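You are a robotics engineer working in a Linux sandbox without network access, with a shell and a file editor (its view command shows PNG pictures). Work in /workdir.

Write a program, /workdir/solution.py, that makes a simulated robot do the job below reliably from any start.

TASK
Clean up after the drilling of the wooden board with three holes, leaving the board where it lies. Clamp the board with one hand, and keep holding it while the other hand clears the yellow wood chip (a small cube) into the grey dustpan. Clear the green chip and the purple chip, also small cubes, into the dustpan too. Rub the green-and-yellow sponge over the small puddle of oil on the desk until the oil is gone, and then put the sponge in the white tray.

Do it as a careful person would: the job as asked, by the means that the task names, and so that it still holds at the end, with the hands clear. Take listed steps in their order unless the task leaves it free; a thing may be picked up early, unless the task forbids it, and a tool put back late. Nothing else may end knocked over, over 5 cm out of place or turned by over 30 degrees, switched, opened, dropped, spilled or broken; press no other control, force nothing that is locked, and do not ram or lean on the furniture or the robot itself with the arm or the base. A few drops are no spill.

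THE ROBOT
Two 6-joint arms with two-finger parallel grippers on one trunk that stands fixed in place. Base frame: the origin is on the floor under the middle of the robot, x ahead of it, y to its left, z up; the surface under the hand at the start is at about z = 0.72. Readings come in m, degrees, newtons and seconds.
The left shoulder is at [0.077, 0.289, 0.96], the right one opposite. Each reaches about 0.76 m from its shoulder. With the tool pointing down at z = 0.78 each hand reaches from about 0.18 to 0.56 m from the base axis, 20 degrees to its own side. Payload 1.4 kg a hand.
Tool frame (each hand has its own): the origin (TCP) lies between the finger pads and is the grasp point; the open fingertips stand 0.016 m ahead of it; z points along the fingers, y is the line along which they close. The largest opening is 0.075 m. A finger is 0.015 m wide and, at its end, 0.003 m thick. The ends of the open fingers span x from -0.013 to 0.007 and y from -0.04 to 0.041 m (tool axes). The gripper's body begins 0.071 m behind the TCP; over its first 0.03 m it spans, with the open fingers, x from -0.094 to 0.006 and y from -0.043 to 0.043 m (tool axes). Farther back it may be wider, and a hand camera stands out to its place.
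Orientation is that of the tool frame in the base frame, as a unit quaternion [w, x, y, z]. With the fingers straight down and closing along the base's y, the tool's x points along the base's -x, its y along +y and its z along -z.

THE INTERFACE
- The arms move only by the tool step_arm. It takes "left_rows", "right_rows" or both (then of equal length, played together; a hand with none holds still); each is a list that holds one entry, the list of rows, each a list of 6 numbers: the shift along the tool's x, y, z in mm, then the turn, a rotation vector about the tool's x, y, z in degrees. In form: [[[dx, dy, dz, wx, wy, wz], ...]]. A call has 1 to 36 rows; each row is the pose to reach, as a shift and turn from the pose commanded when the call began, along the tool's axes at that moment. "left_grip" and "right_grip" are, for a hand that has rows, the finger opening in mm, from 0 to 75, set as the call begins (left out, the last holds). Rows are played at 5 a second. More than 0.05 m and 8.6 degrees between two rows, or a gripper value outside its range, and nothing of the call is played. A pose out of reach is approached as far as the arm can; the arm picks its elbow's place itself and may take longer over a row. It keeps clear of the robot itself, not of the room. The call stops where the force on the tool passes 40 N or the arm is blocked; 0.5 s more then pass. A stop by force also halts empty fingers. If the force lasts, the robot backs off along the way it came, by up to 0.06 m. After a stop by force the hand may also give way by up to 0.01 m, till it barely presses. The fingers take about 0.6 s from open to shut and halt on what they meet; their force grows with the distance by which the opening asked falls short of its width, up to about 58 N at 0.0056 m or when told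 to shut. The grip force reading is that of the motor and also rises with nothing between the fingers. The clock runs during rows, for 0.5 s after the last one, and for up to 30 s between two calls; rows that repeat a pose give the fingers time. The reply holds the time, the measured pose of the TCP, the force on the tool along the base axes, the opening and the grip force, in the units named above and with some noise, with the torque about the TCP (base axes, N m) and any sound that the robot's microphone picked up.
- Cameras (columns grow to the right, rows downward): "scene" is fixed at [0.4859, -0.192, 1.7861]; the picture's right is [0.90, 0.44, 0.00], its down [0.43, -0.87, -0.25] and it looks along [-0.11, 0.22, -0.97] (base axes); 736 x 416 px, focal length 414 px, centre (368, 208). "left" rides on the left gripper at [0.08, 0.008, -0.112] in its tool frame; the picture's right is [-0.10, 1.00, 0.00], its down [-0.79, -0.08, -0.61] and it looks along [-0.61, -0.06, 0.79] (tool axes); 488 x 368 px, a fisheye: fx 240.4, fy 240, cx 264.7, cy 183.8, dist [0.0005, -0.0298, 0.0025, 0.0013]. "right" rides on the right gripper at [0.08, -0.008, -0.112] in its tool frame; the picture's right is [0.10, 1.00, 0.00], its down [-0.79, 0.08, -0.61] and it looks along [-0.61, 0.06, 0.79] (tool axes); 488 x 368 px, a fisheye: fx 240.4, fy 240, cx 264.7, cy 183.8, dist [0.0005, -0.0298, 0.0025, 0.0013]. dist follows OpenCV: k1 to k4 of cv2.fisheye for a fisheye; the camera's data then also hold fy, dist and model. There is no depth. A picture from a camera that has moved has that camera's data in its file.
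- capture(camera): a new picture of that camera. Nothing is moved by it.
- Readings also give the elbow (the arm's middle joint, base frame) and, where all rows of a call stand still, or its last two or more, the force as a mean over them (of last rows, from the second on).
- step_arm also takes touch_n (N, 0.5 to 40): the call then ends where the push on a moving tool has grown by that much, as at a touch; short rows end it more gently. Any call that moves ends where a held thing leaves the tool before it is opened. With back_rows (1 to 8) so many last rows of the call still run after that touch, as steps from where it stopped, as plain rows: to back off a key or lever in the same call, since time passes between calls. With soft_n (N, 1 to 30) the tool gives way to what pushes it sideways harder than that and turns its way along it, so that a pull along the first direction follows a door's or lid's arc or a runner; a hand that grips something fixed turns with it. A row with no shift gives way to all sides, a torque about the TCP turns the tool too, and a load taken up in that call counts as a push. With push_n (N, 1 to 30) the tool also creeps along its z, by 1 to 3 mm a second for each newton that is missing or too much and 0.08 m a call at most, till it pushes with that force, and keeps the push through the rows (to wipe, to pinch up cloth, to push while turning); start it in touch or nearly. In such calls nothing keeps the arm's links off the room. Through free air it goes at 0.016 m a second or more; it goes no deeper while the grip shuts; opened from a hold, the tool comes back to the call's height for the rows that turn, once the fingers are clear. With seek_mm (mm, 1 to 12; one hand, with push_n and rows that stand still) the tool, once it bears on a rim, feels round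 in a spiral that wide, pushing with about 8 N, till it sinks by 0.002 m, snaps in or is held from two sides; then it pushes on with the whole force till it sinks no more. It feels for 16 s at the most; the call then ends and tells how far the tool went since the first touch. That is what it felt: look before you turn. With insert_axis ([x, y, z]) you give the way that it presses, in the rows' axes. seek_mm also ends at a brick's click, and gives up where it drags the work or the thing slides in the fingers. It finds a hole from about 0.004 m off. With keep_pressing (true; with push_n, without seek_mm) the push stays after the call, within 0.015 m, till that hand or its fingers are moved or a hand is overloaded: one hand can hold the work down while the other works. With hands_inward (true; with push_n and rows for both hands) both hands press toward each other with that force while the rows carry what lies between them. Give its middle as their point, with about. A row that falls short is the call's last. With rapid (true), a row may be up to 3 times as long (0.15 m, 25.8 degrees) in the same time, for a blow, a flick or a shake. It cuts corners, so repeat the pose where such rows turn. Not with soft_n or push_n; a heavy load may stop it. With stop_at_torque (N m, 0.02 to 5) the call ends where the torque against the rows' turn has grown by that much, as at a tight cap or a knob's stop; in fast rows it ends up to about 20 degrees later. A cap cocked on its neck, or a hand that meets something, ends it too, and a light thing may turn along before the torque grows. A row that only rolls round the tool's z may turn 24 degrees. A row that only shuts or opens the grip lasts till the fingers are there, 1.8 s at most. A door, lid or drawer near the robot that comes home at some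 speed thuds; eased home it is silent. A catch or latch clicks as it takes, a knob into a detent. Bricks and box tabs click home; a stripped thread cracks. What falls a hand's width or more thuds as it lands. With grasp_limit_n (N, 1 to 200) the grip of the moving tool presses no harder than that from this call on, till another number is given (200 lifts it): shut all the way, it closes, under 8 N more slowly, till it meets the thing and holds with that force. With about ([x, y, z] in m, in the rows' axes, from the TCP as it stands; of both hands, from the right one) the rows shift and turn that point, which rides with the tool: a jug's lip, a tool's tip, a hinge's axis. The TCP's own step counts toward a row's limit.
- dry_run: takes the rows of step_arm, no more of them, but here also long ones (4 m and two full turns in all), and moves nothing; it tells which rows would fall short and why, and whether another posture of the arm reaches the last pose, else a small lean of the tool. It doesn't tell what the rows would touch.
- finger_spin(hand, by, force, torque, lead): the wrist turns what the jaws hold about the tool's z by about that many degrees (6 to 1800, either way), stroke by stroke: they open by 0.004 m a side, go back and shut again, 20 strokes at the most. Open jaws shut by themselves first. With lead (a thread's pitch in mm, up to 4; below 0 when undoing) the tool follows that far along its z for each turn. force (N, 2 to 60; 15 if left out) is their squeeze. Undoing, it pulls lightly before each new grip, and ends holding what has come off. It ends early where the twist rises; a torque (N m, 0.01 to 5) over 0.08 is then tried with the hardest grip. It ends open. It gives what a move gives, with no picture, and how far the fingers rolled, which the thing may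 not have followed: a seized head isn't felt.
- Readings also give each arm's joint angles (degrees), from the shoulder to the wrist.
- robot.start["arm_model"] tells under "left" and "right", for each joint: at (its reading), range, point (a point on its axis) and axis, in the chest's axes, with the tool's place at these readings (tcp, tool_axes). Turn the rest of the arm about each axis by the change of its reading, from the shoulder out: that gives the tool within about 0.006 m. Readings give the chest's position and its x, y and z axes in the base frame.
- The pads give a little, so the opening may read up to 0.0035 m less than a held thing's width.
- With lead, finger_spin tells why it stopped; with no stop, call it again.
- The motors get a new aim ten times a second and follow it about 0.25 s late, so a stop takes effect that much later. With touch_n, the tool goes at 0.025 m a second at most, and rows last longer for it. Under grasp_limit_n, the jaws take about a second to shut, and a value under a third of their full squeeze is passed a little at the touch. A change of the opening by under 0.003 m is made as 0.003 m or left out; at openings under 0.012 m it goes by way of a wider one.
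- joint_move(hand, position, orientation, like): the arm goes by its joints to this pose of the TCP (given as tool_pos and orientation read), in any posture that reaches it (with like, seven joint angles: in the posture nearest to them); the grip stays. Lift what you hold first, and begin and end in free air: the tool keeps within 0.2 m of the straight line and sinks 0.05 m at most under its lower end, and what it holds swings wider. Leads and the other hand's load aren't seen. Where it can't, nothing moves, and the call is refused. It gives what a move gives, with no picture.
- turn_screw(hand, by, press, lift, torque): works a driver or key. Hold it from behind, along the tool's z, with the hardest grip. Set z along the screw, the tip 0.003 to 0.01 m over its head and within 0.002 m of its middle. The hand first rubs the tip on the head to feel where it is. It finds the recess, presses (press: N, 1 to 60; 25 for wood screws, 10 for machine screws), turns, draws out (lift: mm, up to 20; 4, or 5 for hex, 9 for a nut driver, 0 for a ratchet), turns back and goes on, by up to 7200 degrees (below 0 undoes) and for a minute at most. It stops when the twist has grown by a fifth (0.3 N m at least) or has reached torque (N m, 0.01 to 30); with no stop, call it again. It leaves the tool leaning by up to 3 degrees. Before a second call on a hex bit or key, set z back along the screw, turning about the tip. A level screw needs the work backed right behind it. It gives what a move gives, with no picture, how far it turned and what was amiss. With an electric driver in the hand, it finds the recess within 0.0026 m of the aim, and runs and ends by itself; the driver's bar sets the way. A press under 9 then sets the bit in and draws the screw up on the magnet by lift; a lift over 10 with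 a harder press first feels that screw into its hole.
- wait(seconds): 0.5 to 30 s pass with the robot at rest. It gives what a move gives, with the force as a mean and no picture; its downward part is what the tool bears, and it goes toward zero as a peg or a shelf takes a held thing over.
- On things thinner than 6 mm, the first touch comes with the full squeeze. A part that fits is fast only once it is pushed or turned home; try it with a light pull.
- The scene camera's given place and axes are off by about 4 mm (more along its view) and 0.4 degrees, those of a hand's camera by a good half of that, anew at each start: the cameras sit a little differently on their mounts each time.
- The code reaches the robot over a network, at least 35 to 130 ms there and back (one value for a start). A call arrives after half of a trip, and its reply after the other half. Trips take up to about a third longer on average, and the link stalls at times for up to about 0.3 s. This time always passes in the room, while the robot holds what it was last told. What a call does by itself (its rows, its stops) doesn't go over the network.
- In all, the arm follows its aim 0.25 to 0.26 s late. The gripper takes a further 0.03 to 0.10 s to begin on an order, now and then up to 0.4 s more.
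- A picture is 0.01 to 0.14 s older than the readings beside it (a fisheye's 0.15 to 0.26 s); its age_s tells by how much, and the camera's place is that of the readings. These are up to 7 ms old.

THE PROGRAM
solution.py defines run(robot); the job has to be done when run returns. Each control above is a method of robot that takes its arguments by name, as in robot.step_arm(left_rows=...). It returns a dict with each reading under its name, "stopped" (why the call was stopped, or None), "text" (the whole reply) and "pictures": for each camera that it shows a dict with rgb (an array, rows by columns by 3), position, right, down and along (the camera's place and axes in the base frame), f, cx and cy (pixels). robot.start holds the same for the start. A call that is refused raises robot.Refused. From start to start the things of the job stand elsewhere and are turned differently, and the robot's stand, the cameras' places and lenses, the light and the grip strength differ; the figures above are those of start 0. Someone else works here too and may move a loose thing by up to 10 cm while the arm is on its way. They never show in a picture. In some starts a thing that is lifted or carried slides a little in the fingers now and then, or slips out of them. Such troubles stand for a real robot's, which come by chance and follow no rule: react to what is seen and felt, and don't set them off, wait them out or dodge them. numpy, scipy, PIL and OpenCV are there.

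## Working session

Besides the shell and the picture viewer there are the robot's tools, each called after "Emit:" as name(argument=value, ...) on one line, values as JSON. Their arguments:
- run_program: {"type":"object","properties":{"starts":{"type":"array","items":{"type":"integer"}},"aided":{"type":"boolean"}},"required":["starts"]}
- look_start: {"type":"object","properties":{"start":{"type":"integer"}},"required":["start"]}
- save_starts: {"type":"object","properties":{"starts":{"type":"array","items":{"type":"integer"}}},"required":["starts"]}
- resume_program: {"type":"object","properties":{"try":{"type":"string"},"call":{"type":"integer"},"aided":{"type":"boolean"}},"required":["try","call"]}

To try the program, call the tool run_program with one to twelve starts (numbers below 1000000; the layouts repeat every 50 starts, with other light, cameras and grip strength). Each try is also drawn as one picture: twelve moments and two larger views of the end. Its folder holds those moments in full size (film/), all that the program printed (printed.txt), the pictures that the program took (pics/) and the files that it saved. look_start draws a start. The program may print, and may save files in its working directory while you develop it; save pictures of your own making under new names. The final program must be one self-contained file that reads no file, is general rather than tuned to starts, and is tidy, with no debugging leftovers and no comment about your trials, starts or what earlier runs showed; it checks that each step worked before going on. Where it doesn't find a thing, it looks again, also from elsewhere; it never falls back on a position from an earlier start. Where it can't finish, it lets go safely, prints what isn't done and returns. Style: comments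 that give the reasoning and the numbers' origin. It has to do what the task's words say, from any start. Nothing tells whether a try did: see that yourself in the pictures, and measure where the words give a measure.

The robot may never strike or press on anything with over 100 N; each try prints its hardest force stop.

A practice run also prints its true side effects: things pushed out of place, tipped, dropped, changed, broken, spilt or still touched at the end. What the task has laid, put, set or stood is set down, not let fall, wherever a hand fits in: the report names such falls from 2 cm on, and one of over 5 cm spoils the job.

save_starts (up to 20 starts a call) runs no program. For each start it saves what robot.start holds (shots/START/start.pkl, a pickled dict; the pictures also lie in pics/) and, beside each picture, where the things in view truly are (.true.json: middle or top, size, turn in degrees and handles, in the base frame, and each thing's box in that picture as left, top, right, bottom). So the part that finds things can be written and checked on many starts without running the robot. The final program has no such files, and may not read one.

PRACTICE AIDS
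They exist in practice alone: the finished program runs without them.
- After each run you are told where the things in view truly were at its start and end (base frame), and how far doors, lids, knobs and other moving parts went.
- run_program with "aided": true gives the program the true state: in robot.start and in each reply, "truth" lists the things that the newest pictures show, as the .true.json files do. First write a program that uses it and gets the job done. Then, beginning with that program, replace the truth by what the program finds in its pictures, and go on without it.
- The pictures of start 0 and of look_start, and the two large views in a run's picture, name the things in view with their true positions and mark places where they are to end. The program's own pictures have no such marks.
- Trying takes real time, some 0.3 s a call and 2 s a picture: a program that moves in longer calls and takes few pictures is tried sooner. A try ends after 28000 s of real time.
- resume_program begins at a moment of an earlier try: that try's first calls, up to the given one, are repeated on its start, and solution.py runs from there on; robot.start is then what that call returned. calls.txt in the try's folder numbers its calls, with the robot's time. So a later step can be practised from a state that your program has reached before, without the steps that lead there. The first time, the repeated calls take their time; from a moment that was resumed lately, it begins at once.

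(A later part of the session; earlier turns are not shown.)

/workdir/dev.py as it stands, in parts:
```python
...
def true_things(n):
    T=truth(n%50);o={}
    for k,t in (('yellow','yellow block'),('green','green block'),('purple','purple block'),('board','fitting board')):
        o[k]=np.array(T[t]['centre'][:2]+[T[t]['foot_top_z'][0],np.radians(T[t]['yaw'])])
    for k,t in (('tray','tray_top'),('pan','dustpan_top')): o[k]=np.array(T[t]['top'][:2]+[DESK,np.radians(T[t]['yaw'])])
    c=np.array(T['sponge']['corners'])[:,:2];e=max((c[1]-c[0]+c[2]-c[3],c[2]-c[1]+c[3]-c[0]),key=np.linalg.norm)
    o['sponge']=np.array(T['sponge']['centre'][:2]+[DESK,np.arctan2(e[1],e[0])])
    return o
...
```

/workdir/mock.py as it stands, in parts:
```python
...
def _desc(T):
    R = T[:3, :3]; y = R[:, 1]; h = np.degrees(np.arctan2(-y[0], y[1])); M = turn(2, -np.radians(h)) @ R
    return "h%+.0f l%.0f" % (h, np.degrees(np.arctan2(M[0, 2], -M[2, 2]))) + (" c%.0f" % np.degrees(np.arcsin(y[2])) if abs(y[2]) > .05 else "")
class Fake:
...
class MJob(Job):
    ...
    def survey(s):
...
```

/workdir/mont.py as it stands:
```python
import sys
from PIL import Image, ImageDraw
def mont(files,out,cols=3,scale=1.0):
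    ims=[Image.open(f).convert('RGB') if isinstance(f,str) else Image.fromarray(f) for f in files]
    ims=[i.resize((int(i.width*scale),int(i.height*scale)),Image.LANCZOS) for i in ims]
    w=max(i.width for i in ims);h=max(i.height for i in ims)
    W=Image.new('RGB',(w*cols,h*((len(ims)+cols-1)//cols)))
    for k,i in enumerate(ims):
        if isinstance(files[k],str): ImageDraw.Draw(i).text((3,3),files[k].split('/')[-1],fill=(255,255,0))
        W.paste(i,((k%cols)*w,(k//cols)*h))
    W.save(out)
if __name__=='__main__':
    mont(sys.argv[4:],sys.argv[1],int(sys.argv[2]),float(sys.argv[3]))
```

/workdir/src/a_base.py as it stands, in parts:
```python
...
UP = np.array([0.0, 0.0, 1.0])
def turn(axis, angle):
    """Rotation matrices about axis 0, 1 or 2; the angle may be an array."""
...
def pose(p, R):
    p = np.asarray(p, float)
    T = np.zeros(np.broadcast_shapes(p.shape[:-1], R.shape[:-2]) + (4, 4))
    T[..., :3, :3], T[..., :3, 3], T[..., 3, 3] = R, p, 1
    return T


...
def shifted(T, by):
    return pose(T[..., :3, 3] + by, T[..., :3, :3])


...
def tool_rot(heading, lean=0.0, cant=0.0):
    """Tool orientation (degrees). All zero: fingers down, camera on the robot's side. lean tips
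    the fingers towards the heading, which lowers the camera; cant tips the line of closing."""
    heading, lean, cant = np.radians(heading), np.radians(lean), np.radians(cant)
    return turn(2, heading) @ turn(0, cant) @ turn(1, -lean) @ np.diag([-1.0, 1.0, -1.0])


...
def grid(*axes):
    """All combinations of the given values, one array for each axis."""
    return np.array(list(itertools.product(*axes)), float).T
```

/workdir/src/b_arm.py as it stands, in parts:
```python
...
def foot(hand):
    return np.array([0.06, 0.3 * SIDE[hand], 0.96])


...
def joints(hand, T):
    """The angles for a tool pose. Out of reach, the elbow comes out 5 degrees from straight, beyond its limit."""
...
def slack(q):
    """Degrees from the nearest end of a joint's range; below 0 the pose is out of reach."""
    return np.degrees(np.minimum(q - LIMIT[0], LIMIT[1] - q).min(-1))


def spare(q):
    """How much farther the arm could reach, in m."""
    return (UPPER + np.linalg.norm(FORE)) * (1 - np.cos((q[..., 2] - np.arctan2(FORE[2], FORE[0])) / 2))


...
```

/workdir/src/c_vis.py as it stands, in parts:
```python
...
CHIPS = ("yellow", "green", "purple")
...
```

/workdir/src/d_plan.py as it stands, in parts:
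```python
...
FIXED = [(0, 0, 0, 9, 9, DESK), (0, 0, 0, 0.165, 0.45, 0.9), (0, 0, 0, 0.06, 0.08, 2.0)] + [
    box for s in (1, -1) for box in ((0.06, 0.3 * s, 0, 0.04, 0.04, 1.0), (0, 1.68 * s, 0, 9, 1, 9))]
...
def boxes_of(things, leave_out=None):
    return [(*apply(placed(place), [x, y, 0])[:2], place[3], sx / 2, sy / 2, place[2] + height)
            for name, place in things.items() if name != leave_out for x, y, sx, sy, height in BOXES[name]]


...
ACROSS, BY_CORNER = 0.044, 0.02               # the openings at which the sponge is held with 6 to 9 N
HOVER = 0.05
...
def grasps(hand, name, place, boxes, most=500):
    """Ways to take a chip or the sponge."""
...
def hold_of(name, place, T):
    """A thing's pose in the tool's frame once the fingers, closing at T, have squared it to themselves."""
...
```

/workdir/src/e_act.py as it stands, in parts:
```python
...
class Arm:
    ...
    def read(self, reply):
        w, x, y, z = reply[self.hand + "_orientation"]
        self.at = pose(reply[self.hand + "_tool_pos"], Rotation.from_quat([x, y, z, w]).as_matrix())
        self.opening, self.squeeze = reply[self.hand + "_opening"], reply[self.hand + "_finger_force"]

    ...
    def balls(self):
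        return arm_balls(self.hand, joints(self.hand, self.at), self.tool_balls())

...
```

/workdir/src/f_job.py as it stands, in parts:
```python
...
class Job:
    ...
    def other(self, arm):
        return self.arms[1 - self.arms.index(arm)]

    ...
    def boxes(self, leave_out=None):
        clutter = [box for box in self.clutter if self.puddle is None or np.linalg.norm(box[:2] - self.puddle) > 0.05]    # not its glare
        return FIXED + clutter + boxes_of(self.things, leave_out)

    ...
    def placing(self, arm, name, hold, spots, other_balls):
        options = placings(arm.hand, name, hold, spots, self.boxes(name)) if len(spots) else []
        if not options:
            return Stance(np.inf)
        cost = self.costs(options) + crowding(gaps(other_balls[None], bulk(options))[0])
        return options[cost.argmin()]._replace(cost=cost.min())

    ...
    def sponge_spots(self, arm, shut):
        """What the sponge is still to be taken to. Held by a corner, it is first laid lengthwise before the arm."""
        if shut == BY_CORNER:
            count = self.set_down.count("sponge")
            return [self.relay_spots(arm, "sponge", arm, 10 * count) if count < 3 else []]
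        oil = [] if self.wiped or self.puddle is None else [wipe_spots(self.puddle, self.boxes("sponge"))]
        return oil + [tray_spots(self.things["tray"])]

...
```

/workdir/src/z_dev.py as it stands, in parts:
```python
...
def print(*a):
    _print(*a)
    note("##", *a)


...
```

```bash
cd /workdir; export OMP_NUM_THREADS=1 OPENBLAS_NUM_THREADS=1; cat > t51.py <<'EOF'
import sys
src=open('mock.py').read().split("if __name__")[0]; exec(src)
for n in [int(a) for a in sys.argv[1:]] or range(50):
    r=Fake(n);r.notes=[];j=MJob(r);j.truth=true_things(n);j.b0=np.vstack([a.balls() for a in j.arms])
    j.survey()
    for c in CHIPS: j.things.pop(c)
    s=j.things['sponge'];out=[]
    for arm in j.arms[::-1]:
        picks=grasps(arm.hand,'sponge',s,j.boxes('sponge'))
        ac=[p for p in picks if p.shut==ACROSS]
        if ac:
            p=ac[0];hold=hold_of('sponge',s,p.T)
            puts=[j.placing(arm,'sponge',hold,sp,j.other(arm).balls()) for sp in j.sponge_spots(arm,p.shut)]
            out.append('%s %.1f %s +%s'%(arm.hand[0],p.cost,_desc(p.T),['%.1f'%q.cost for q in puts]))
    d=s[:2]-foot('right')[:2]
    print(n,s[:2].round(3),'dist %.2f rel %.0f'%(np.linalg.norm(d),(np.degrees(s[3]-np.arctan2(d[1],d[0]))+90)%180-90),out,flush=True)
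EOF
python t51.py
```

```text
0 [ 0.528 -0.28 ] dist 0.47 rel 59 ["r 0.0 h+61 l20 +['0.0', '1.2']"]
1 [ 0.593 -0.066] dist 0.58 rel 45 ["r 0.2 h+68 l35 +['0.1', '1.3']"]
2 [ 0.57  -0.378] dist 0.52 rel -40 ["r 0.0 h-48 l20 +['0.0', '1.2']"]
3 [ 0.5   -0.302] dist 0.44 rel 10 ["r 0.0 h+10 l20 +['0.0', '1.2']"]
4 [ 0.542 -0.134] dist 0.51 rel -5 ["r 0.0 h+14 l20 +['0.0', '1.2']"]
5 [ 0.534 -0.305] dist 0.47 rel -83 ["r 0.0 h+96 l20 +['0.0', '1.2']"]
6 [ 0.487 -0.327] dist 0.43 rel 3 ["r 2.7 h-1 l20 +['0.0', '1.2']"]
7 [ 0.576 -0.23 ] dist 0.52 rel -57 ["r 0.0 h-49 l20 +['0.1', '1.2']"]
8 [ 0.418 -0.277] dist 0.36 rel 73 ["r 0.0 h+77 l20 +['0.0', '4.7']"]
9 [ 0.558 -0.206] dist 0.51 rel 36 ["r 0.0 h+47 l20 +['3.1', '1.3']"]
10 [ 0.521 -0.256] dist 0.46 rel 73 ["r 0.0 h+78 l20 +['0.0', '1.2']"]
11 [ 0.521 -0.275] dist 0.46 rel 71 ["r 0.0 h+74 l20 +['0.0', '1.2']"]
12 [ 0.534 -0.309] dist 0.47 rel -38 ["r 0.0 h-39 l20 +['0.0', '1.2']"]
13 [ 0.582 -0.203] dist 0.53 rel 82 ["r 2.7 h+93 l30 +['0.0', '1.3']"]
14 [ 0.618 -0.273] dist 0.56 rel 68 ["r 0.9 h+71 l50 +['0.8', '1.8']"]
15 [ 0.513 -0.224] dist 0.46 rel -46 ["r 0.0 h-37 l20 +['2.0', '1.2']", "l 3.9 h-37 l50 +['2.8', '1.7']"]
16 [ 0.487 -0.18 ] dist 0.44 rel 75 ["r 0.0 h+90 l20 +['0.0', '1.2']"]
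17 [ 0.526 -0.14 ] dist 0.49 rel 46 ["r 0.0 h+65 l20 +['0.0', '1.2']"]
18 [ 0.573 -0.185] dist 0.53 rel 36 ["r 0.0 h+49 l20 +['0.0', '1.2']"]
19 [ 0.528 -0.198] dist 0.48 rel -7 ["r 0.0 h+5 l20 +['0.0', '1.2']"]
20 [ 0.437 -0.269] dist 0.38 rel -81 ["r 0.0 h-76 l20 +['0.0', '1.3']", "l 5.7 h-76 l50 +['0.8', '2.2']"]
21 [ 0.619 -0.164] dist 0.58 rel 6 ["r 0.1 h+20 l30 +['0.0', '1.3']"]
22 [ 0.668 -0.294] dist 0.61 rel 76 []
23 [ 0.452 -0.317] dist 0.39 rel -64 ["r 0.0 h-66 l20 +['0.0', '1.2']"]
24 [ 0.625 -0.292] dist 0.57 rel -30 ["r 0.1 h-29 l30 +['0.0', '1.3']"]
25 [ 0.653 -0.314] dist 0.59 rel 79 []
26 [ 0.517 -0.215] dist 0.46 rel -70 ["r 0.0 h-59 l20 +['0.0', '1.2']"]
27 [ 0.612 -0.142] dist 0.57 rel -15 ["r 0.1 h+1 l30 +['0.0', '1.3']"]
28 [ 0.53  -0.239] dist 0.47 rel -15 ["r 0.0 h-8 l20 +['0.0', '1.2']"]
29 [ 0.608 -0.197] dist 0.56 rel 86 []
30 [ 0.633 -0.295] dist 0.57 rel -85 []
31 [ 0.548 -0.273] dist 0.49 rel -65 ["r 0.0 h-62 l20 +['0.0', '1.2']"]
32 [ 0.615 -0.275] dist 0.56 rel 51 ["r 0.1 h+53 l30 +['0.0', '1.3']"]
33 [ 0.594 -0.212] dist 0.54 rel 39 ["r 0.0 h+48 l25 +['0.0', '1.3']"]
34 [ 0.588 -0.237] dist 0.53 rel 64 ["r 0.1 h+70 l25 +['0.0', '1.3']"]
35 [ 0.505 -0.277] dist 0.45 rel 44 ["r 0.0 h+47 l20 +['0.0', '1.2']"]
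36 [ 0.614 -0.168] dist 0.57 rel 29 ["r 0.1 h+43 l30 +['0.0', '1.5']"]
37 [ 0.598 -0.235] dist 0.54 rel -35 ["r 0.0 h-28 l25 +['0.0', '1.3']"]
38 [ 0.604 -0.296] dist 0.54 rel 52 ["r 0.0 h+53 l25 +['0.0', '1.3']"]
39 [ 0.525 -0.271] dist 0.47 rel 24 ["r 0.0 h+27 l20 +['0.0', '1.2']"]
40 [ 0.608 -0.088] dist 0.59 rel -48 ["r 0.3 h-26 l40 +['0.3', '1.6']", "l 4.6 h-26 l45 +['0.6', '2.2']"]
41 [ 0.498 -0.208] dist 0.45 rel 27 ["r 0.0 h+39 l20 +['0.0', '1.3']"]
42 [ 0.557 -0.248] dist 0.50 rel -43 ["r 0.0 h-38 l20 +['0.0', '1.2']"]
43 [ 0.603 -0.326] dist 0.54 rel 1 ["r 0.0 h-1 l20 +['0.0', '1.2']"]
44 [ 0.516 -0.207] dist 0.47 rel 31 ["r 0.0 h+43 l20 +['0.0', '1.2']"]
45 [ 0.465 -0.33 ] dist 0.41 rel 74 ["r 0.0 h+70 l20 +['0.0', '1.2']"]
46 [ 0.513 -0.292] dist 0.45 rel 16 ["r 0.0 h+17 l20 +['0.0', '2.6']"]
47 [ 0.473 -0.243] dist 0.42 rel 31 ["r 0.0 h+39 l20 +['0.0', '1.2']"]
48 [ 0.512 -0.318] dist 0.45 rel -28 ["r 0.0 h-30 l20 +['0.4', '1.2']"]
49 [ 0.544 -0.378] dist 0.49 rel 57 ["r 0.0 h+48 l20 +['0.0', '1.2']"]
```

```bash
cd /workdir; sed -n 127,156p runs/030_start306/log.txt; ls runs/030_start306/pics | head -80 | tr '\n' ' '
```

```text
survey boa(0.501 -0.176 0.720 343) pan(0.525 0.218 0.720 185) tra(0.345 -0.266 0.720 78) spo(0.501 -0.327 0.720 -0) yel(0.529 0.221 0.725 3) gre(0.521 0.289 0.725 -1) pur(0.540 0.159 0.725 -77) unseen set() oil [ 0.36260768 -0.08152922] clutter 1
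plan right sponge 5.5 0.1s pick 4.0 [ 0.47  -0.343  0.744] h+45 l35 c0 partner 0.0 [0.271 0.469 0.981] h+20 l0 c-0 gap 526
plan left sponge inf 0.0s None None
  [101] 201.4 r n14 at [ 0.466 -0.343  0.792] e [-3.3  0.2 -1. ] 0.5 F [-0. -1.  2.] o 74.9 g 0.0  
  [102] capture right
sight sponge [-15.   -9.6   0. ] -0.8 dz -2.8 tilt [1.5 2.7] share 0.89
  [103] 202.8 r n2 at [ 0.453 -0.352  0.797] e [-1.2  0.2  0.3] 0.4 F [ 5.  0. -2.] o 74.9 g 0.0  
  [104] 204.3 r n3 at [ 0.455 -0.352  0.771] e [0.8 0.5 0. ] 0.1 F [-0.  1.  2.] o 74.9 g 0.0  
  [105] capture right
sight sponge [-0.8 -1.5  0. ] -0.2 dz 0.3 tilt [-0.1  0.3] share 0.91
  [106] 205.9 r n3 at [ 0.452 -0.35   0.749] e [-1.3  3.8  3.1] 1.0 F [ 2. -0.  2.] o 74.9 g 0.3  
  [107] 206.9 r n1 at [ 0.45  -0.351  0.743] e [-3.1  2.7 -2.8] 0.8 F [-2.  0.  4.] o 74.9 g 0.0  
  [108] 207.9 r n1 at [ 0.454 -0.356  0.745] e [ 1.1 -2.1 -1.4] 1.0 F [1. 1. 0.] o 74.9 g 0.0  
arrived sponge
  [110] 212.2 r n1 at [ 0.458 -0.359  0.746]  F [-0.  2.  0.] o 21.4 g 13.2 ['grasp_limit_n'] 
  [111] 214.1 r n5 at [ 0.453 -0.354  0.793] e [-0.3 -0.5 -3.5] 0.9 F [ 0.  1. -2.] o 21.4 g 12.8  
put right sponge
  [112] 218.4 r n17 at [ 0.551 -0.027  0.814] e [-0.3  2.2  0.3] 0.5 F [-8. -4.  0.] o 21.4 g 13.2  
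  [113] 220.2 r n5 at [ 0.553 -0.03   0.767] e [ 1.5 -0.2  3.8] 0.1 F [0. 0. 2.] o 21.4 g 12.8  
  [114] 221.2 r n1 at [ 0.549 -0.031  0.761] e [-2.1 -1.1 -2.4] 0.4 F [-1.  1.  0.] o 21.4 g 12.9  
  [115] 225.2 r n17 at [ 0.553 -0.028  0.746]  F [-1. -3.  5.] o 21.4 g 12.8 ['push_n'] 
  [117] 228.0 r n1 at [ 0.553 -0.028  0.748]  F [-1. -0.  0.] o 74.9 g 0.1 ['grasp_limit_n'] 
  [118] 230.0 r n6 at [ 0.548 -0.033  0.796] e [ -3.7  -3.1 -17.9] 1.1 F [ 1.  0. -2.] o 74.9 g 0.0  
  [119] 231.2 r n2 at [ 0.552 -0.03   0.816] e [ 0.8 -0.7  2.5] 0.4 F [-1. -1. -3.] o 74.9 g 0.2  
  [120] capture right
sight sponge NONE None
  [122] 238.5 r n28 at [ 0.273 -0.472  0.979] e [ 2.9 -2.3 -1. ] 0.5 F [ 3. -2.  1.] o 74.9 g 0.0  
  [123] capture scene
survey boa(0.488 -0.185 0.720 343) pan(0.512 0.209 0.720 185) tra(0.332 -0.275 0.720 78) yel(0.517 0.212 0.725 3) gre(0.508 0.280 0.725 -1) pur(0.527 0.150 0.725 -77) spo(0.557 -0.009 0.720 30) unseen {'sponge'} oil [ 0.34991292 -0.09046332] clutter 1
  [124] capture scene
000_left.json 000_left.png 000_right.json 000_right.png 000_scene.json 000_scene.png 004_scene.json 004_scene.png 007_right.json 007_right.png 010_right.json 010_right.png 017_left.json 017_left.png 023_scene.json 023_scene.png 031_right.json 031_right.png 036_right.json 036_right.png 044_left.json 044_left.png 047_left.json 047_left.png 056_left.json 056_left.png 064_left.json 064_left.png 067_scene.json 067_scene.png 075_left.json 075_left.png 078_left.json 078_left.png 085_left.json 085_left.png 094_left.json 094_left.png 096_scene.json 096_scene.png 099_left.json 099_left.png 105_left.json 105_left.png 114_left.json 114_left.png 122_left.json 122_left.png 125_scene.json 125_scene.png 127_right.json 127_right.png 130_right.json 130_right.png 147_right.json 147_right.png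 151_scene.json 151_scene.png 152_scene.json 152_scene.png 154_left.json 154_left.png 156_left.json 156_left.png 158_left.json 158_left.png 160_left.json 160_left.png 164_right.json 164_right.png 166_right.json 166_right.png 170_left.json 170_left.png 173_scene.json 173_scene.png 174_scene.json 174_scene.png 176_left.json 176_left.png 
```

```bash
cd /workdir; export OMP_NUM_THREADS=1 OPENBLAS_NUM_THREADS=1; cat > t52.py <<'EOF'
import sys
src=open('mock.py').read().split("if __name__")[0]; exec(src)
for n in (22,25,29,30,13):
    th=true_things(n);place=th.pop('sponge');
    for c in CHIPS: th.pop(c)
    boxes=FIXED+boxes_of(th)
    for cant in (0,10,15,20,25):
      row=[]
      for skew,off in ((0,0),(0,.015),(0,.025),(10,0),(10,.015),(10,.025),(20,.025)):
        face,lean,c,s,o=grid((0,180),range(0,61,5),(cant,-cant),(skew,-skew),(off,-off))
        R=tool_rot(np.degrees(place[3])+face+s,lean,c)
        mid=place[:3]+0.019*UP+o[:,None]*turn(2,place[3])[:,0]
        T=pose(mid-R@[-0.003,0,0.01],R)
        q=joints('right',np.stack([T,shifted(T,HOVER*UP)],1))
        sp=np.where(slack(q).min(1)>0,spare(q).min(1),-1)
        i=sp.argmax()
        row.append('%4.0f l%.0f'%(1000*sp[i],lean[i]) if sp[i]>0 else '    -   ')
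      print(n,'cant',cant,row)
EOF
python t52.py
```

```text
22 cant 0 ['    -   ', '    -   ', '    -   ', '    -   ', '    -   ', '    -   ', '  31 l60']
22 cant 10 ['    -   ', '    -   ', '    -   ', '  23 l60', '  25 l60', '  26 l60', '  57 l60']
22 cant 15 ['   6 l40', '   7 l40', '   7 l35', '  38 l60', '  39 l60', '  40 l60', '  68 l60']
22 cant 20 ['  26 l40', '  27 l35', '  27 l35', '  53 l55', '  53 l55', '  53 l60', '  80 l60']
22 cant 25 ['  46 l35', '  47 l35', '  47 l30', '  68 l50', '  68 l50', '  68 l50', '  91 l60']
25 cant 0 ['    -   ', '    -   ', '    -   ', '    -   ', '    -   ', '    -   ', '  37 l60']
25 cant 10 ['    -   ', '    -   ', '    -   ', '  26 l60', '  29 l60', '  30 l60', '  64 l60']
25 cant 15 ['  15 l35', '  15 l30', '  15 l30', '  43 l55', '  44 l55', '  45 l60', '  77 l60']
25 cant 20 ['  35 l30', '  36 l30', '  36 l30', '  59 l50', '  60 l50', '  60 l55', '  88 l60']
25 cant 25 ['  56 l30', '  56 l30', '  57 l25', '  75 l45', '  76 l50', '  76 l50', '  99 l60']
29 cant 0 ['    -   ', '    -   ', '    -   ', '    -   ', '    -   ', '   3 l60', '  47 l60']
29 cant 10 ['  18 l20', '  18 l20', '  18 l25', '  35 l40', '  38 l45', '  40 l50', '  78 l60']
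29 cant 15 ['  40 l20', '  40 l20', '  40 l25', '  55 l40', '  57 l40', '  59 l45', '  92 l60']
29 cant 20 ['  62 l20', '  62 l20', '  62 l25', '  75 l35', '  77 l40', '  79 l40', ' 106 l55']
29 cant 25 ['  83 l15', '  84 l15', '  83 l15', '  95 l35', '  96 l35', '  98 l40', ' 120 l50']
30 cant 0 ['    -   ', '    -   ', '    -   ', '    -   ', '    -   ', '    -   ', '  37 l60']
30 cant 10 ['   4 l20', '   4 l25', '   4 l30', '  24 l45', '  27 l50', '  29 l55', '  67 l60']
30 cant 15 ['  26 l20', '  26 l25', '  26 l25', '  43 l45', '  46 l45', '  48 l50', '  81 l60']
30 cant 20 ['  48 l20', '  48 l20', '  48 l15', '  63 l40', '  65 l45', '  66 l45', '  94 l60']
30 cant 25 ['  69 l20', '  69 l15', '  69 l15', '  82 l35', '  84 l40', '  85 l40', ' 108 l55']
13 cant 0 ['   5 l30', '   7 l35', '   7 l40', '  36 l60', '  41 l60', '  44 l60', '  86 l60']
13 cant 10 ['  49 l25', '  49 l30', '  49 l35', '  72 l50', '  76 l55', '  78 l55', ' 115 l60']
13 cant 15 ['  70 l25', '  70 l30', '  71 l30', '  91 l45', '  94 l50', '  96 l55', ' 129 l60']
13 cant 20 ['  92 l25', '  92 l20', '  92 l20', ' 110 l45', ' 112 l45', ' 113 l50', ' 142 l60']
13 cant 25 [' 113 l25', ' 113 l20', ' 114 l20', ' 129 l40', ' 130 l45', ' 131 l45', ' 154 l55']
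```

```bash
cd /workdir; python mont.py v/m.png 3 0.9 runs/030_start306/pics/127_right.png runs/030_start306/pics/130_right.png runs/030_start306/pics/147_right.png; grep -l "o 2[0-2]\.[0-9] g" runs/*/log.txt; grep -H "o 2[0-2]\.[0-9] g.*grasp_limit" runs/*/log.txt | cut -c1-170 | head -40
```

```text
runs/017_start22/log.txt
runs/017_start30/log.txt
runs/021_start22/log.txt
runs/021_start30/log.txt
runs/022_start30/log.txt
runs/022_start75/log.txt
runs/022_start85/log.txt
runs/023_start122/log.txt
runs/023_start125/log.txt
runs/023_start130/log.txt
runs/025_start144/log.txt
runs/025_start175/log.txt
runs/029_start322/log.txt
runs/030_start306/log.txt
runs/030_start383/log.txt
runs/017_start22/log.txt:  [142] 242.9 r n1 at [ 0.656 -0.321  0.734] e [12.9  6.8  8.7] 2.6 F [ 5. -1.  0.] o 21.1 g 9.4 ['grasp_limit_n'] 
runs/017_start30/log.txt:  [227] 373.8 r n1 at [ 0.63  -0.332  0.734] e [7.1 4.  2.4] 1.5 F [-0.  0.  1.] o 21.1 g 9.4 ['grasp_limit_n'] 
runs/017_start30/log.txt:  [256] 417.7 r n1 at [ 0.555 -0.128  0.734] e [ 0.3  0.3 -1.9] 0.1 F [4. 0. 0.] o 21.1 g 10.8 ['grasp_limit_n'] 
runs/017_start30/log.txt:  [280] 453.4 r n1 at [ 0.565 -0.193  0.74 ] e [ 4.8 -0.  10.3] 0.7 F [-4. -1.  3.] o 21.1 g 9.2 ['grasp_limit_n'] 
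runs/017_start30/log.txt:  [307] 494.8 l n1 at [ 0.525 -0.084  0.752] e [ 1.1  1.9 -0.6] 0.5 F [-6.  6.  1.] o 21.1 g 9.3 ['grasp_limit_n'] 
runs/017_start30/log.txt:  [331] 534.5 r n1 at [0.395 0.126 0.737] e [3.7 1.9 2.4] 0.7 F [-0. -2.  2.] o 20.8 g 10.9 ['grasp_limit_n'] 
runs/017_start30/log.txt:  [358] 574.0 r n1 at [ 0.568 -0.162  0.742] e [5.2 1.9 5.8] 1.2 F [4. 2. 2.] o 21.1 g 10.3 ['grasp_limit_n'] 
runs/017_start30/log.txt:  [385] 615.8 l n1 at [ 0.53  -0.039  0.748] e [ 0.7  0.7 10.9] 0.8 F [ 1. -0.  4.] o 21.5 g 12.4 ['grasp_limit_n'] 
runs/017_start30/log.txt:  [410] 653.0 l n1 at [0.408 0.206 0.745] e [4.3 1.8 3.2] 1.0 F [1. 0. 2.] o 21.1 g 10.0 ['grasp_limit_n'] 
runs/017_start30/log.txt:  [438] 694.3 l n1 at [0.506 0.039 0.744] e [ 4.1 -3.3  8.9] 0.9 F [0. 0. 0.] o 20.5 g 10.4 ['grasp_limit_n'] 
runs/017_start30/log.txt:  [465] 732.3 l n1 at [0.396 0.291 0.744] e [-1.2  1.8  1.4] 0.4 F [-2.  0.  3.] o 21.8 g 11.8 ['grasp_limit_n'] 
runs/017_start30/log.txt:  [490] 768.0 l n1 at [0.412 0.222 0.748] e [1.9 1.1 3. ] 0.3 F [-0.  1.  2.] o 21.1 g 9.6 ['grasp_limit_n'] 
runs/017_start30/log.txt:  [518] 808.5 l n1 at [0.475 0.041 0.747] e [2.3 0.8 9.7] 1.0 F [-4.  3.  4.] o 20.8 g 8.0 ['grasp_limit_n'] 
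runs/017_start30/log.txt:  [540] 841.6 l n1 at [0.391 0.269 0.748] e [3.5 1.6 3.7] 0.7 F [-0.  1.  0.] o 21.1 g 9.2 ['grasp_limit_n'] stopped in row 1 (left hand): the he
runs/017_start30/log.txt:  [563] 876.0 l n1 at [0.405 0.135 0.749] e [ 5.2 -1.   6.3] 1.2 F [-2.  1.  4.] o 21.5 g 12.0 ['grasp_limit_n'] 
runs/017_start30/log.txt:  [589] 911.2 l n1 at [0.39  0.308 0.748] e [ 3.9 -2.4  2.9] 1.1 F [-1.  0.  3.] o 21.1 g 9.2 ['grasp_limit_n'] 
runs/017_start30/log.txt:  [610] 945.1 l n1 at [0.444 0.067 0.748] e [ 4.  -2.5  8.1] 1.0 F [ 2. -2.  1.] o 20.8 g 9.3 ['grasp_limit_n'] 
runs/017_start30/log.txt:  [635] 980.7 l n1 at [0.389 0.31  0.746] e [-0.1  1.1  1.3] 0.6 F [-2. -1.  1.] o 20.5 g 7.6 ['grasp_limit_n'] 
runs/017_start30/log.txt:  [658] 1016.4 l n1 at [0.428 0.109 0.748] e [ 3.5 -1.8  6.4] 0.6 F [-1.  1.  3.] o 20.8 g 10.4 ['grasp_limit_n'] 
runs/017_start30/log.txt:  [686] 1058.4 l n1 at [0.564 0.038 0.75 ] e [ 7.9 -6.3 22.2] 2.0 F [-3.  2.  2.] o 20.8 g 8.1 ['grasp_limit_n'] 
runs/017_start30/log.txt:  [711] 1099.8 r n1 at [0.433 0.121 0.738] e [5.4 2.6 5.3] 0.9 F [-1. -2.  1.] o 21.5 g 9.9 ['grasp_limit_n'] stopped in row 1 (right hand): the 
runs/017_start30/log.txt:  [739] 1142.0 r n1 at [ 0.581 -0.152  0.734] e [-0.1 -1.9 -4.1] 0.2 F [ 3.  0. -1.] o 20.5 g 10.2 ['grasp_limit_n'] 
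runs/017_start30/log.txt:  [767] 1183.6 l n1 at [0.496 0.03  0.752] e [ 1.1 -0.4  0.4] 0.4 F [-2.  1.  3.] o 21.5 g 7.9 ['grasp_limit_n'] 
runs/017_start30/log.txt:  [792] 1219.9 l n1 at [0.395 0.244 0.749] e [ 2.6 -0.1  5.8] 1.0 F [0. 1. 4.] o 21.1 g 11.2 ['grasp_limit_n'] 
runs/017_start30/log.txt:  [819] 1260.7 l n1 at [0.454 0.07  0.748] e [ 1.  -2.7  7. ] 0.7 F [-3.  1.  4.] o 20.8 g 11.9 ['grasp_limit_n'] 
runs/017_start30/log.txt:  [846] 1298.5 l n1 at [0.423 0.291 0.747] e [2.3 5.4 4.8] 1.8 F [-2.  0.  4.] o 20.5 g 8.4 ['grasp_limit_n'] 
runs/017_start30/log.txt:  [871] 1338.8 r n1 at [0.414 0.104 0.739] e [ 2.1  9.  15. ] 1.9 F [-2. -0.  2.] o 21.8 g 8.5 ['grasp_limit_n'] stopped in row 1 (right hand): t
runs/017_start30/log.txt:  [900] 1381.6 r n1 at [ 0.551 -0.094  0.734] e [4.2 2.4 6.2] 0.9 F [ 1. -1. -0.] o 20.5 g 9.9 ['grasp_limit_n'] stopped in row 1 (right hand): t
runs/017_start30/log.txt:  [925] 1419.1 r n1 at [ 0.565 -0.177  0.738] e [5.8 3.7 6.6] 1.4 F [-1. -0.  2.] o 20.8 g 9.1 ['grasp_limit_n'] 
runs/017_start30/log.txt:  [952] 1461.7 l n1 at [ 0.524 -0.012  0.753] e [-0.8  1.3 -0.7] 0.4 F [-0. -0. -0.] o 20.1 g 7.3 ['grasp_limit_n'] stopped in row 1 (left hand):
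runs/017_start30/log.txt:  [975] 1498.1 l n1 at [0.387 0.161 0.746] e [-0.9  2.8  4.2] 1.1 F [-3.  1.  3.] o 21.5 g 11.9 ['grasp_limit_n'] 
runs/017_start30/log.txt:  [1001] 1536.2 l n1 at [0.532 0.102 0.748] e [ 3.9 -1.3  5.4] 1.1 F [-2.  0.  2.] o 21.1 g 10.2 ['grasp_limit_n'] 
runs/017_start30/log.txt:  [1028] 1576.4 l n1 at [0.404 0.104 0.75 ] e [ 4.6 -2.   7.3] 0.8 F [-0. -0.  3.] o 21.5 g 11.5 ['grasp_limit_n'] 
runs/017_start30/log.txt:  [1052] 1610.0 l n1 at [0.401 0.24  0.745] e [-0.1 -1.2  5.9] 0.4 F [ 2. -1.  4.] o 21.1 g 12.8 ['grasp_limit_n'] 
runs/017_start30/log.txt:  [1079] 1647.8 l n1 at [0.441 0.168 0.747] e [0.1 0.6 2.1] 0.4 F [-1. -0.  0.] o 20.8 g 7.5 ['grasp_limit_n'] 
runs/017_start30/log.txt:  [1103] 1685.7 l n1 at [0.536 0.01  0.747] e [ 5.1 -4.4 14.5] 1.5 F [ 1. -2.  1.] o 20.5 g 10.8 ['grasp_limit_n'] 
runs/017_start30/log.txt:  [1130] 1722.4 l n1 at [0.426 0.33  0.749] e [5.9 3.7 5.9] 1.4 F [-2.  0.  4.] o 21.8 g 11.7 ['grasp_limit_n'] 
runs/017_start30/log.txt:  [1169] 1784.7 l n1 at [0.394 0.134 0.746] e [ 0.4 -1.9  5.4] 0.6 F [-2.  1.  3.] o 21.5 g 13.2 ['grasp_limit_n'] 
runs/017_start30/log.txt:  [1195] 1825.6 l n1 at [0.546 0.06  0.746] e [ 8.6 -2.  19.6] 2.0 F [-0. -2.  2.] o 21.1 g 9.7 ['grasp_limit_n'] 
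runs/017_start30/log.txt:  [1220] 1863.1 l n1 at [0.399 0.203 0.747] e [-1.8  3.6  5.7] 0.4 F [-1.  0.  6.] o 20.8 g 9.9 ['grasp_limit_n'] 
```

```bash
cd /workdir; ls runs | wc -l; cat runs/0[12][0-9]_*/log.txt runs/030*/log.txt 2>/dev/null | grep "^##" | sed 's/[0-9.]\+/N/g' | cut -c1-110 | sort | uniq -c | sort -rn | head -40; grep -l "has been moved\|has lost" runs/0[23]*/log.txt
```

```text
97
     89 ## Setback: no hand has a way to take the sponge to the tray
     62 ## The job is doneN
     28 ## Setback: no hand has a way to take the purple to the pan
     26 ## Setback: the right arm was stopped: it fell short
     17 ## Setback: the left hand doesn't see the yellow
     17 ## Setback: the left hand doesn't see the sponge
     16 ## Setback: the left arm was stopped: it fell short
     15 ## Setback: the left arm finds no free way
     14 ## Setback: the yellow has been moved
     11 ## Setback: the right arm was stopped: stopped in row N (right hand): the held thing left the tool; the comman
     11 ## Setback: no hand has a way to take the yellow to the pan
     10 ## Setback: the sponge can't be taken across its width
      9 ## Setback: the right hand has missed the board
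      9 ## Setback: as the left hand sees the purple, it can't get there this way
      8 ## Setback: the right hand doesn't see the sponge
      6 ## Setback: the right hand doesn't see the yellow
      6 ## Setback: the left arm was stopped: stopped in row N (left hand): the held thing left the tool; the commande
      6 ## Setback: the board has been moved
      5 ## Setback: the pan has been moved
      5 ## Setback: the hand on the board is in the way
      4 ## Setback: the left hand doesn't get to the purple
      4 ## Not done: the yellow chip isn't in the dustpanN
      3 ## Setback: the right arm was stopped: stopped in row N (right hand): the arm was blocked; the commanded pose 
      3 ## Setback: the purple has been moved
      3 ## Not done: the oil isn't wiped up; the sponge isn't in the trayN
      2 ## Setback: the right hand has lost the board
      2 ## Setback: the right hand doesn't see the board
      2 ## Setback: the right hand doesn't get to the purple
      2 ## Setback: the left hand has lost the board
      2 ## Setback: the left hand doesn't see the purple
      2 ## Setback: as the right hand sees the board, it can't get there this way
      2 ## Setback: as the left hand sees the yellow, it can't get there this way
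      2 ## Not done: the oil isn't wiped upN
      1 ## Setback: the right hand doesn't get to the board
      1 ## Setback: the left hand has missed the board
      1 ## Setback: the left hand has lost the purple
      1 ## Setback: the left hand doesn't see the pan
      1 ## Setback: the left hand doesn't see the green
      1 ## Setback: the left hand doesn't get to the yellow
      1 ## Setback: as the right hand sees the yellow, it can't get there this way
runs/022_start53/log.txt
runs/022_start75/log.txt
runs/022_start78/log.txt
runs/022_start85/log.txt
runs/023_start103/log.txt
runs/023_start106/log.txt
runs/023_start125/log.txt
runs/025_start144/log.txt
runs/025_start162/log.txt
runs/029_start320/log.txt
runs/029_start322/log.txt
runs/029_start331/log.txt
runs/029_start349/log.txt
runs/030_start318/log.txt
```

View /workdir/v/m.png

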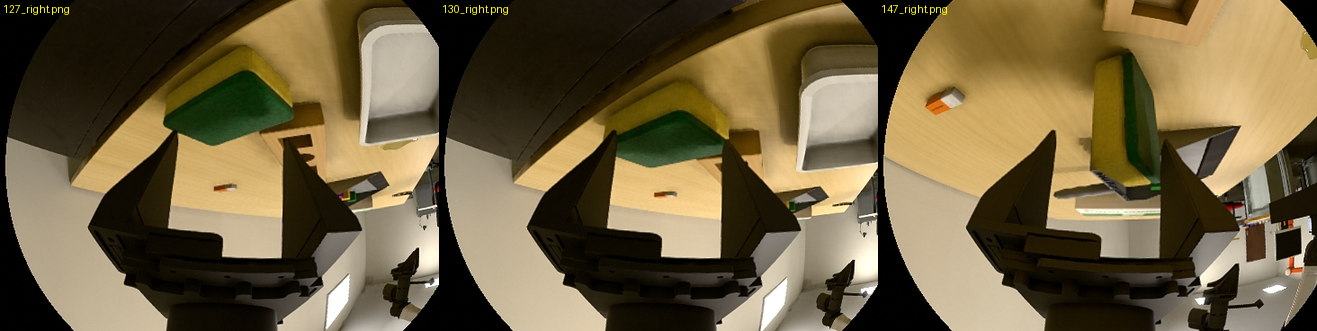

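```bash
cd /workdir; for r in 029_start320 029_start322 029_start349 025_start162 023_start103 023_start106 022_start53 022_start78; do echo == $r; grep -B3 -A6 "has been moved\|has lost" runs/$r/log.txt | grep -v "^  \[.*capture" | cut -c1-200 | head -14; done
```

```text
== 029_start320
  [18] 34.6 l n3 at [ 0.41  -0.102  0.803] e [-0.3  3.3 -1.1] 0.5 F [-2.  3.  1.] o 60.1 g 0.1  
sight yellow [-5.3  2.1  0. ] -21.2 dz 0.9 tilt [ 1.3 -0.8] share 0.85
## Setback: the yellow has been moved
  [21] 36.4 l n1 at [ 0.41  -0.102  0.803]  F [-3.  3.  2.] o 60.1 g 0.1 ['grasp_limit_n'] 
  [22] 37.8 l n3 at [ 0.389 -0.102  0.824] e [ 2.4 -4.4  2.3] 0.9 F [ 3. -3. -2.] o 60.1 g 0.1  
  [24] 45.7 l n33 at [0.269 0.47  0.982] e [-1.1  0.5  2.4] 0.7 F [5. 1. 1.] o 60.1 g 0.0  
survey boa(0.498 -0.052 0.720 305) pan(0.445 0.213 0.720 351) tra(0.281 -0.284 0.720 130) spo(0.434 -0.277 0.720 105) yel(0.446 -0.102 0.746 84) gre(0.216 -0.011 0.720 -8) pur(0.650 0.007 0.720 4) uns
plan left yellow 5.5 0.9s pick 2.9 [ 0.438 -0.1    0.762] h-14 l60 c0 partner 0.0 [ 0.583 -0.03   0.751] h+80 l45 c0 gap 42
== 029_start322
  [51] 95.9 l n1 at [ 0.661 -0.108  0.805] e [ 1.3 -1.   0.6] 0.1 F [ 7. -5. -3.] o 59.9 g 0.0  
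sight yellow [ 0.6 -1.3  0. ] -24.6 dz -3.8 tilt [ 0.4 -0.1] share 0.97
## Setback: the yellow has been moved
  [54] 97.8 l n1 at [ 0.661 -0.108  0.805]  F [ 8. -5. -2.] o 59.9 g 0.0 ['grasp_limit_n'] 
  [55] 99.2 l n3 at [ 0.659 -0.106  0.832] e [-0.6  1.1  2.4] 0.4 F [ 6. -3. -3.] o 59.9 g 0.1  
  [57] 108.2 l n38 at [0.27  0.47  0.981] e [ 0.3 -0.2  0.7] 0.3 F [3. 1. 0.] o 59.9 g 0.1  
survey boa(0.614 -0.127 0.720 102) pan(0.595 0.273 0.720 182) tra(0.385 -0.295 0.720 54) spo(0.668 -0.298 0.720 76) yel(0.681 -0.116 0.746 49) gre(0.452 -0.009 0.720 39) pur(0.681 0.105 0.720 36) unse
plan left yellow 13.5 0.1s pick 10.5 [ 0.664 -0.104  0.768] h-33 l65 c0 partner 0.0 [ 0.525 -0.177  0.768] h+99 l28 c-24 gap 52
== 029_start349
  [16] 33.2 l n2 at [ 0.603 -0.149  0.784] e [ 0.2 -0.8 -1.5] 0.3 F [-7.  6.  2.] o 60.0 g 0.1  
sight yellow [-0.1  0.2  0. ] -21.5 dz -1.0 tilt [ 0.5 -1. ] share 0.92
## Setback: the yellow has been moved
  [19] 35.2 l n1 at [ 0.603 -0.149  0.784]  F [-7.  5.  1.] o 60.0 g 0.0 ['grasp_limit_n'] 
  [20] 36.5 l n3 at [ 0.606 -0.151  0.816] e [ 2.5 -2.1  6. ] 0.7 F [ 7. -5. -1.] o 60.0 g 0.1  
  [22] 45.9 l n40 at [0.268 0.472 0.977] e [-1.5  2.5 -2.7] 0.1 F [2. 1. 1.] o 60.0 g 0.1  
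survey boa(0.542 -0.163 0.720 97) pan(0.603 0.146 0.720 354) tra(0.328 -0.292 0.720 92) spo(0.546 -0.378 0.720 47) yel(0.610 -0.155 0.746 45) gre(0.318 0.081 0.720 75) pur(0.651 -0.083 0.720 5) unseen
plan left yellow 6.2 0.6s pick 2.3 [ 0.602 -0.147  0.764] h-45 l60 c0 partner 0.0 [ 0.442 -0.172  0.751] h+7 l40 c0 gap 38
== 025_start162
  [9] 21.6 r n1 at [0.45  0.015 0.791] e [0.7 0.5 0.2] 0.1 F [-3. -1.  3.] o 0.0 g 45.2  
sight board [ 51.5 224.7   0. ] 146.9 dz 1.5 tilt [ 0.2 -1.4] share 0.76
## Setback: the board has been moved
  [12] 23.9 r n1 at [0.45  0.015 0.791]  F [-2. -1.  2.] o 0.0 g 45.4 ['grasp_limit_n'] 
  [13] 25.2 r n3 at [0.452 0.016 0.82 ] e [3.2 1.2 4.1] 1.3 F [ 2.  3. -3.] o 0.0 g 46.0  
  [15] 31.9 r n26 at [ 0.27  -0.469  0.98 ] e [0.5 0.6 0.1] 0.8 F [ 0.  2. -3.] o 0.0 g 45.9  
survey boa(0.557 -0.036 0.720 48) pan(0.516 0.213 0.720 4) tra(0.381 -0.256 0.720 91) spo(0.550 -0.311 0.720 141) yel(0.588 -0.101 0.746 82) gre(0.363 -0.002 0.720 80) pur(0.677 -0.032 0.720 13) unsee
plan left yellow 11.3 0.6s pick 4.2 [ 0.586 -0.089  0.764] h-83 l60 c0 partner 2.0 [0.481 0.019 0.75 ] h+48 l50 c0 gap 20
== 023_start103
sight yellow [-1.9 -0.8  0. ] -0.3 dz -1.2 tilt [-0.6  0.7] share 1.00
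  [19] 40.8 l n2 at [ 0.5   -0.116  0.759] e [ 0.8  1.1 -0.7] 0.1 F [-2.  0.  2.] o 60.0 g 0.1  
arrived yellow
## Setback: the right hand has lost the board
  [22] 43.8 l n1 at [ 0.5   -0.116  0.759]  F [-0.  2.  2.] o 60.0 g 0.0 ['grasp_limit_n'] 
  [23] 45.6 l n5 at [ 0.5   -0.118  0.809] e [ 0.5 -0.8 -1. ] 0.1 F [ 1.  1. -2.] o 60.0 g 0.1  
  [24] 46.4 r n1 at [ 0.547 -0.148  0.736]  F [-4. -1.  6.] o 0.0 g 35.9 ['grasp_limit_n'] 
  [25] 48.6 r n7 at [ 0.533 -0.15   0.792] e [ -6.2   2.  -22.4] 3.3 F [ 1. -1. -1.] o 0.0 g 36.0  
  [26] 49.8 r n2 at [ 0.54  -0.152  0.814] e [ 1.1 -0.3 -0.4] 0.6 F [ 2.  0. -1.] o 0.0 g 35.9  
  [28] 58.7 l n37 at [0.27  0.469 0.98 ] e [ 0.  -0.6  0.1] 0.4 F [4. 0. 1.] o 60.0 g 0.1  
--
  [83] 172.9 l n2 at [0.52  0.282 0.807] e [-1.7 -1.  -0. ] 0.2 F [-5.  0.  1.] o 29.4 g 27.4  
  [84] 174.9 l n6 at [0.521 0.284 0.745] e [-1.3  0.9 -0.2] 0.5 F [-1. -0.  1.] o 29.4 g 27.7  
  [85] 177.3 l n9 at [0.525 0.284 0.738]  F [-2.  1.  5.] o 29.4 g 27.0 ['push_n'] 
== 023_start106
  [14] 37.7 l n44 at [ 0.465 -0.229  0.819] e [ 2.6 -0.1  2.2] 0.5 F [-0. -1.  3.] o 60.0 g 0.1  
sight yellow [  20.3 -139.3  -26. ] -17.9 dz 0.6 tilt [-0.2  0.1] share 0.94
## Setback: the yellow has been moved
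  [18] 48.8 l n43 at [0.27  0.47  0.983] e [-0.5 -0.   2.7] 0.5 F [3. 1. 2.] o 60.0 g 0.0  
survey boa(0.490 -0.182 0.720 343) pan(0.520 0.210 0.720 185) tra(0.339 -0.272 0.720 77) spo(0.494 -0.334 0.720 -0) yel(0.490 -0.388 0.720 12) gre(0.456 0.025 0.720 37) pur(0.562 0.033 0.720 0) unseen
plan left yellow inf 0.0s None None
plan left yellow inf 0.0s None None
plan right yellow inf 3.7s None None
--
  [70] 167.7 r n1 at [ 0.455 -0.235  0.801] e [ 0.7 -0.5 -0.2] 0.4 F [ 3.  0. -3.] o 59.7 g 0.0  
  [71] 169.1 r n3 at [ 0.454 -0.234  0.777] e [-0.5  0.1  0.1] 0.4 F [0. 1. 2.] o 59.7 g 0.1  
arrived yellow
## Setback: the left hand has lost the board
  [74] 171.9 l n1 at [ 0.486 -0.105  0.762]  F [-5.  3.  8.] o 0.0 g 43.8 ['grasp_limit_n'] 
== 022_start53
  [33] 85.0 r n23 at [ 0.496 -0.15   0.801] e [ 0.2 -2.2 -0.5] 0.6 F [-5. -1.  1.] o 74.9 g 0.0  
sight board [310.2 -41.7   0. ] 59.6 dz 2.1 tilt [ 1.1 -1.2] share 0.29
## Setback: the board has been moved
  [36] 92.6 r n23 at [ 0.27  -0.469  0.981] e [0.  1.3 1. ] 0.4 F [ 2. -1.  0.] o 74.9 g 0.0  
survey boa(0.472 -0.007 0.720 34) pan(0.509 0.279 0.720 9) tra(0.307 -0.264 0.720 31) spo(0.483 -0.296 0.720 10) yel(0.489 -0.068 0.746 74) gre(0.262 0.074 0.720 -0) pur(0.618 -0.038 0.720 8) unseen s
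plan left yellow 5.4 2.2s pick 1.0 [ 0.492 -0.057  0.765] h-106 l55 c0 partner 0.8 [0.411 0.064 0.75 ] h+34 l50 c0 gap 24
plan right yellow 17.4 3.2s pick 0.5 [ 0.483 -0.066  0.772] h-16 l15 c0 partner 0.2 [0.451 0.067 0.75 ] h-56 l50 c0 gap 59
  [39] 106.6 r n31 at [0.41  0.064 0.798] e [-1.6 -0.6 -2. ] 0.4 F [-0. -1.  2.] o 35.1 g 0.1  
--
  [63] 159.9 r n32 at [0.41  0.064 0.799] e [-1.3 -0.2 -0.5] 0.7 F [ 1. -1.  4.] o 34.7 g 0.1  
sight board [ 36.  -55.4   0. ] -14.8 dz 2.7 tilt [-0.8 -0.7] share 0.33
## Setback: the board has been moved
  [67] 169.5 r n31 at [ 0.268 -0.471  0.977] e [-2.1 -1.3 -3.1] 0.6 F [-1.  1. -1.] o 34.7 g 0.1  
survey boa(0.466 -0.015 0.720 25) pan(0.509 0.279 0.720 9) tra(0.307 -0.264 0.720 31) spo(0.483 -0.296 0.720 10) gre(0.262 0.074 0.720 -1) pur(0.618 -0.038 0.720 9) yel(0.492 -0.068 0.746 60) unseen s
== 022_start78
  [25] 60.4 l n26 at [0.569 0.223 0.816] e [-6.2  3.6  0.9] 1.1 F [-7.  1.  2.] o 39.5 g 29.0  
sight pan [-40.1 -21.7   0. ] 0.0 dz 5.9 tilt [ 0.6 -0.6] share 0.73
## Setback: the pan has been moved
survey boa(0.482 -0.046 0.720 347) pan(0.542 0.199 0.720 179) tra(0.321 -0.230 0.720 73) spo(0.537 -0.227 0.720 172) gre(0.278 -0.000 0.720 40) pur(0.638 -0.045 0.720 38) unseen {'tray', 'purple', 'ye
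put left yellow
  [29] 64.8 l n6 at [0.535 0.2   0.816] e [ 0.  -1.   1.1] 0.5 F [ 5. -1. -2.] o 39.5 g 29.0  
sight pan [-12.9  38.2   0. ] -0.3 dz 5.1 tilt [ 0.6 -0.3] share 0.50
## Setback: the pan has been moved
survey boa(0.482 -0.046 0.720 347) pan(0.529 0.237 0.720 178) tra(0.321 -0.230 0.720 73) spo(0.537 -0.227 0.720 172) gre(0.278 0.000 0.720 40) pur(0.638 -0.045 0.720 38) unseen {'tray', 'purple', 'yel
put left yellow
  [33] 68.6 l n3 at [0.526 0.243 0.815] e [3.6 2.1 0.2] 0.5 F [ 4. -0. -2.] o 39.5 g 29.0  
sight pan [ 46.9 -20.9   0. ] -0.5 dz 11.5 tilt [ 1.9 -2.8] share 0.80
## Setback: the pan has been moved
survey boa(0.482 -0.046 0.720 347) pan(0.576 0.216 0.720 178) tra(0.321 -0.230 0.720 73) spo(0.537 -0.227 0.720 172) gre(0.279 -0.000 0.720 42) pur(0.638 -0.045 0.720 38) unseen {'tray', 'purple', 'ye
```

```bash
cd /workdir; sed -n 157,182p runs/030_start306/log.txt | cut -c1-150; cat t26.py; python mont.py v/m.png 3 0.9 runs/030_start306/pics/1{52_scene,64_right,66_right,70_left}.png
```

```text
survey boa(0.488 -0.185 0.720 343) pan(0.512 0.209 0.720 185) tra(0.332 -0.275 0.720 78) yel(0.517 0.212 0.725 4) gre(0.508 0.280 0.725 -0) pur(0.527 
  [125] 243.4 l n18 at [0.301 0.102 0.879] e [ 0.7  2.2 -1.4] 0.5 F [-0.  1.  2.] o 50.4 g 0.0  
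  [126] capture left
sight sponge NONE None
  [127] 246.1 l n9 at [0.299 0.3   0.882] e [-1.4 -0.1  2.1] 0.6 F [ 4. -1.  0.] o 50.4 g 0.1  
  [128] capture left
sight sponge NONE None
  [129] 248.5 l n7 at [0.44  0.302 0.879] e [ 0.4  2.  -0.7] 0.4 F [-6. -0. -0.] o 50.4 g 0.1  
  [130] capture left
sight sponge NONE None
  [131] 251.2 l n9 at [0.442 0.098 0.881] e [ 1.6 -2.4  1.2] 0.2 F [-7.  2. -1.] o 50.4 g 0.2  
  [132] capture left
sight sponge NONE None
  [133] 256.4 l n21 at [0.265 0.471 0.981] e [-4.6  0.9  1.1] 0.7 F [4. 2. 3.] o 50.4 g 0.0  
  [134] 260.8 r n18 at [ 0.3   -0.096  0.879] e [ 0.3  4.  -1.1] 0.4 F [1. 0. 1.] o 74.9 g 0.0  
  [135] capture right
sight sponge NONE 0.3919301155422415
  [136] 263.6 r n9 at [ 0.3   -0.302  0.88 ] e [-0.1 -2.3 -0.3] 0.5 F [ 4.  1. -1.] o 74.9 g 0.1  
  [137] capture right
  [138] 266.4 r n9 at [ 0.269 -0.47   0.978] e [-0.6  0.1 -2.5] 0.6 F [-4.  4. -2.] o 74.9 g 0.1  
plan right sponge inf 0.0s None None
plan left sponge 16.6 0.1s pick 4.0 [0.458 0.228 0.749] h+0 l35 c0 partner 0.0 [ 0.269 -0.47   0.978] h-20 l-0 c1 gap 504
  [139] 270.7 l n17 at [0.462 0.226 0.801] e [ 3.7 -1.7  2.3] 0.7 F [0. 0. 2.] o 74.9 g 0.1  
  [140] capture left
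sight sponge NONE None
## Setback: the left hand doesn't see the sponge
"""t26.py run_dir frame name x y z yaw : hand-view fit overlay"""
for f in ('a_base','b_arm','c_vis','d_plan'): exec(open(f'src/{f}.py').read())
exec(open('dev.py').read())
import sys
def mount_of(hand):
    r=pickle.load(open('shots/0/start.pkl','rb')); return inv(read_pose(r,hand))@camera_pose(r['pictures'][hand])
if __name__=='__main__':
    ims=[]
    name=sys.argv[1];p=np.array([float(a) for a in sys.argv[2:6]]);p[3]=np.radians(p[3]);op=float(sys.argv[6])
    for f in sys.argv[7:]:
        v=View(loadpic(f),(),0,mount_of('left' if 'left' in f else 'right'),op)
        sc,pl,sf=v.match(name,[p+[0,0,0,a] for a in np.radians([-8,-4,0,4,8])],36);sh,pl2,cam=v.fit(name,pl,sf)
        print(f,round(sc,2),round(sh,2),pl-p,pl2-p,np.degrees(rotvec(cam[:3,:3]@v.T[:3,:3].T)))
        ims+=[draw(v,v.T,{name:pl}),draw(v,cam,{name:pl2})]
    mont(ims,'v/a.png',2 if len(ims)<4 else 4,1 if len(ims)<4 else 0.8)
```

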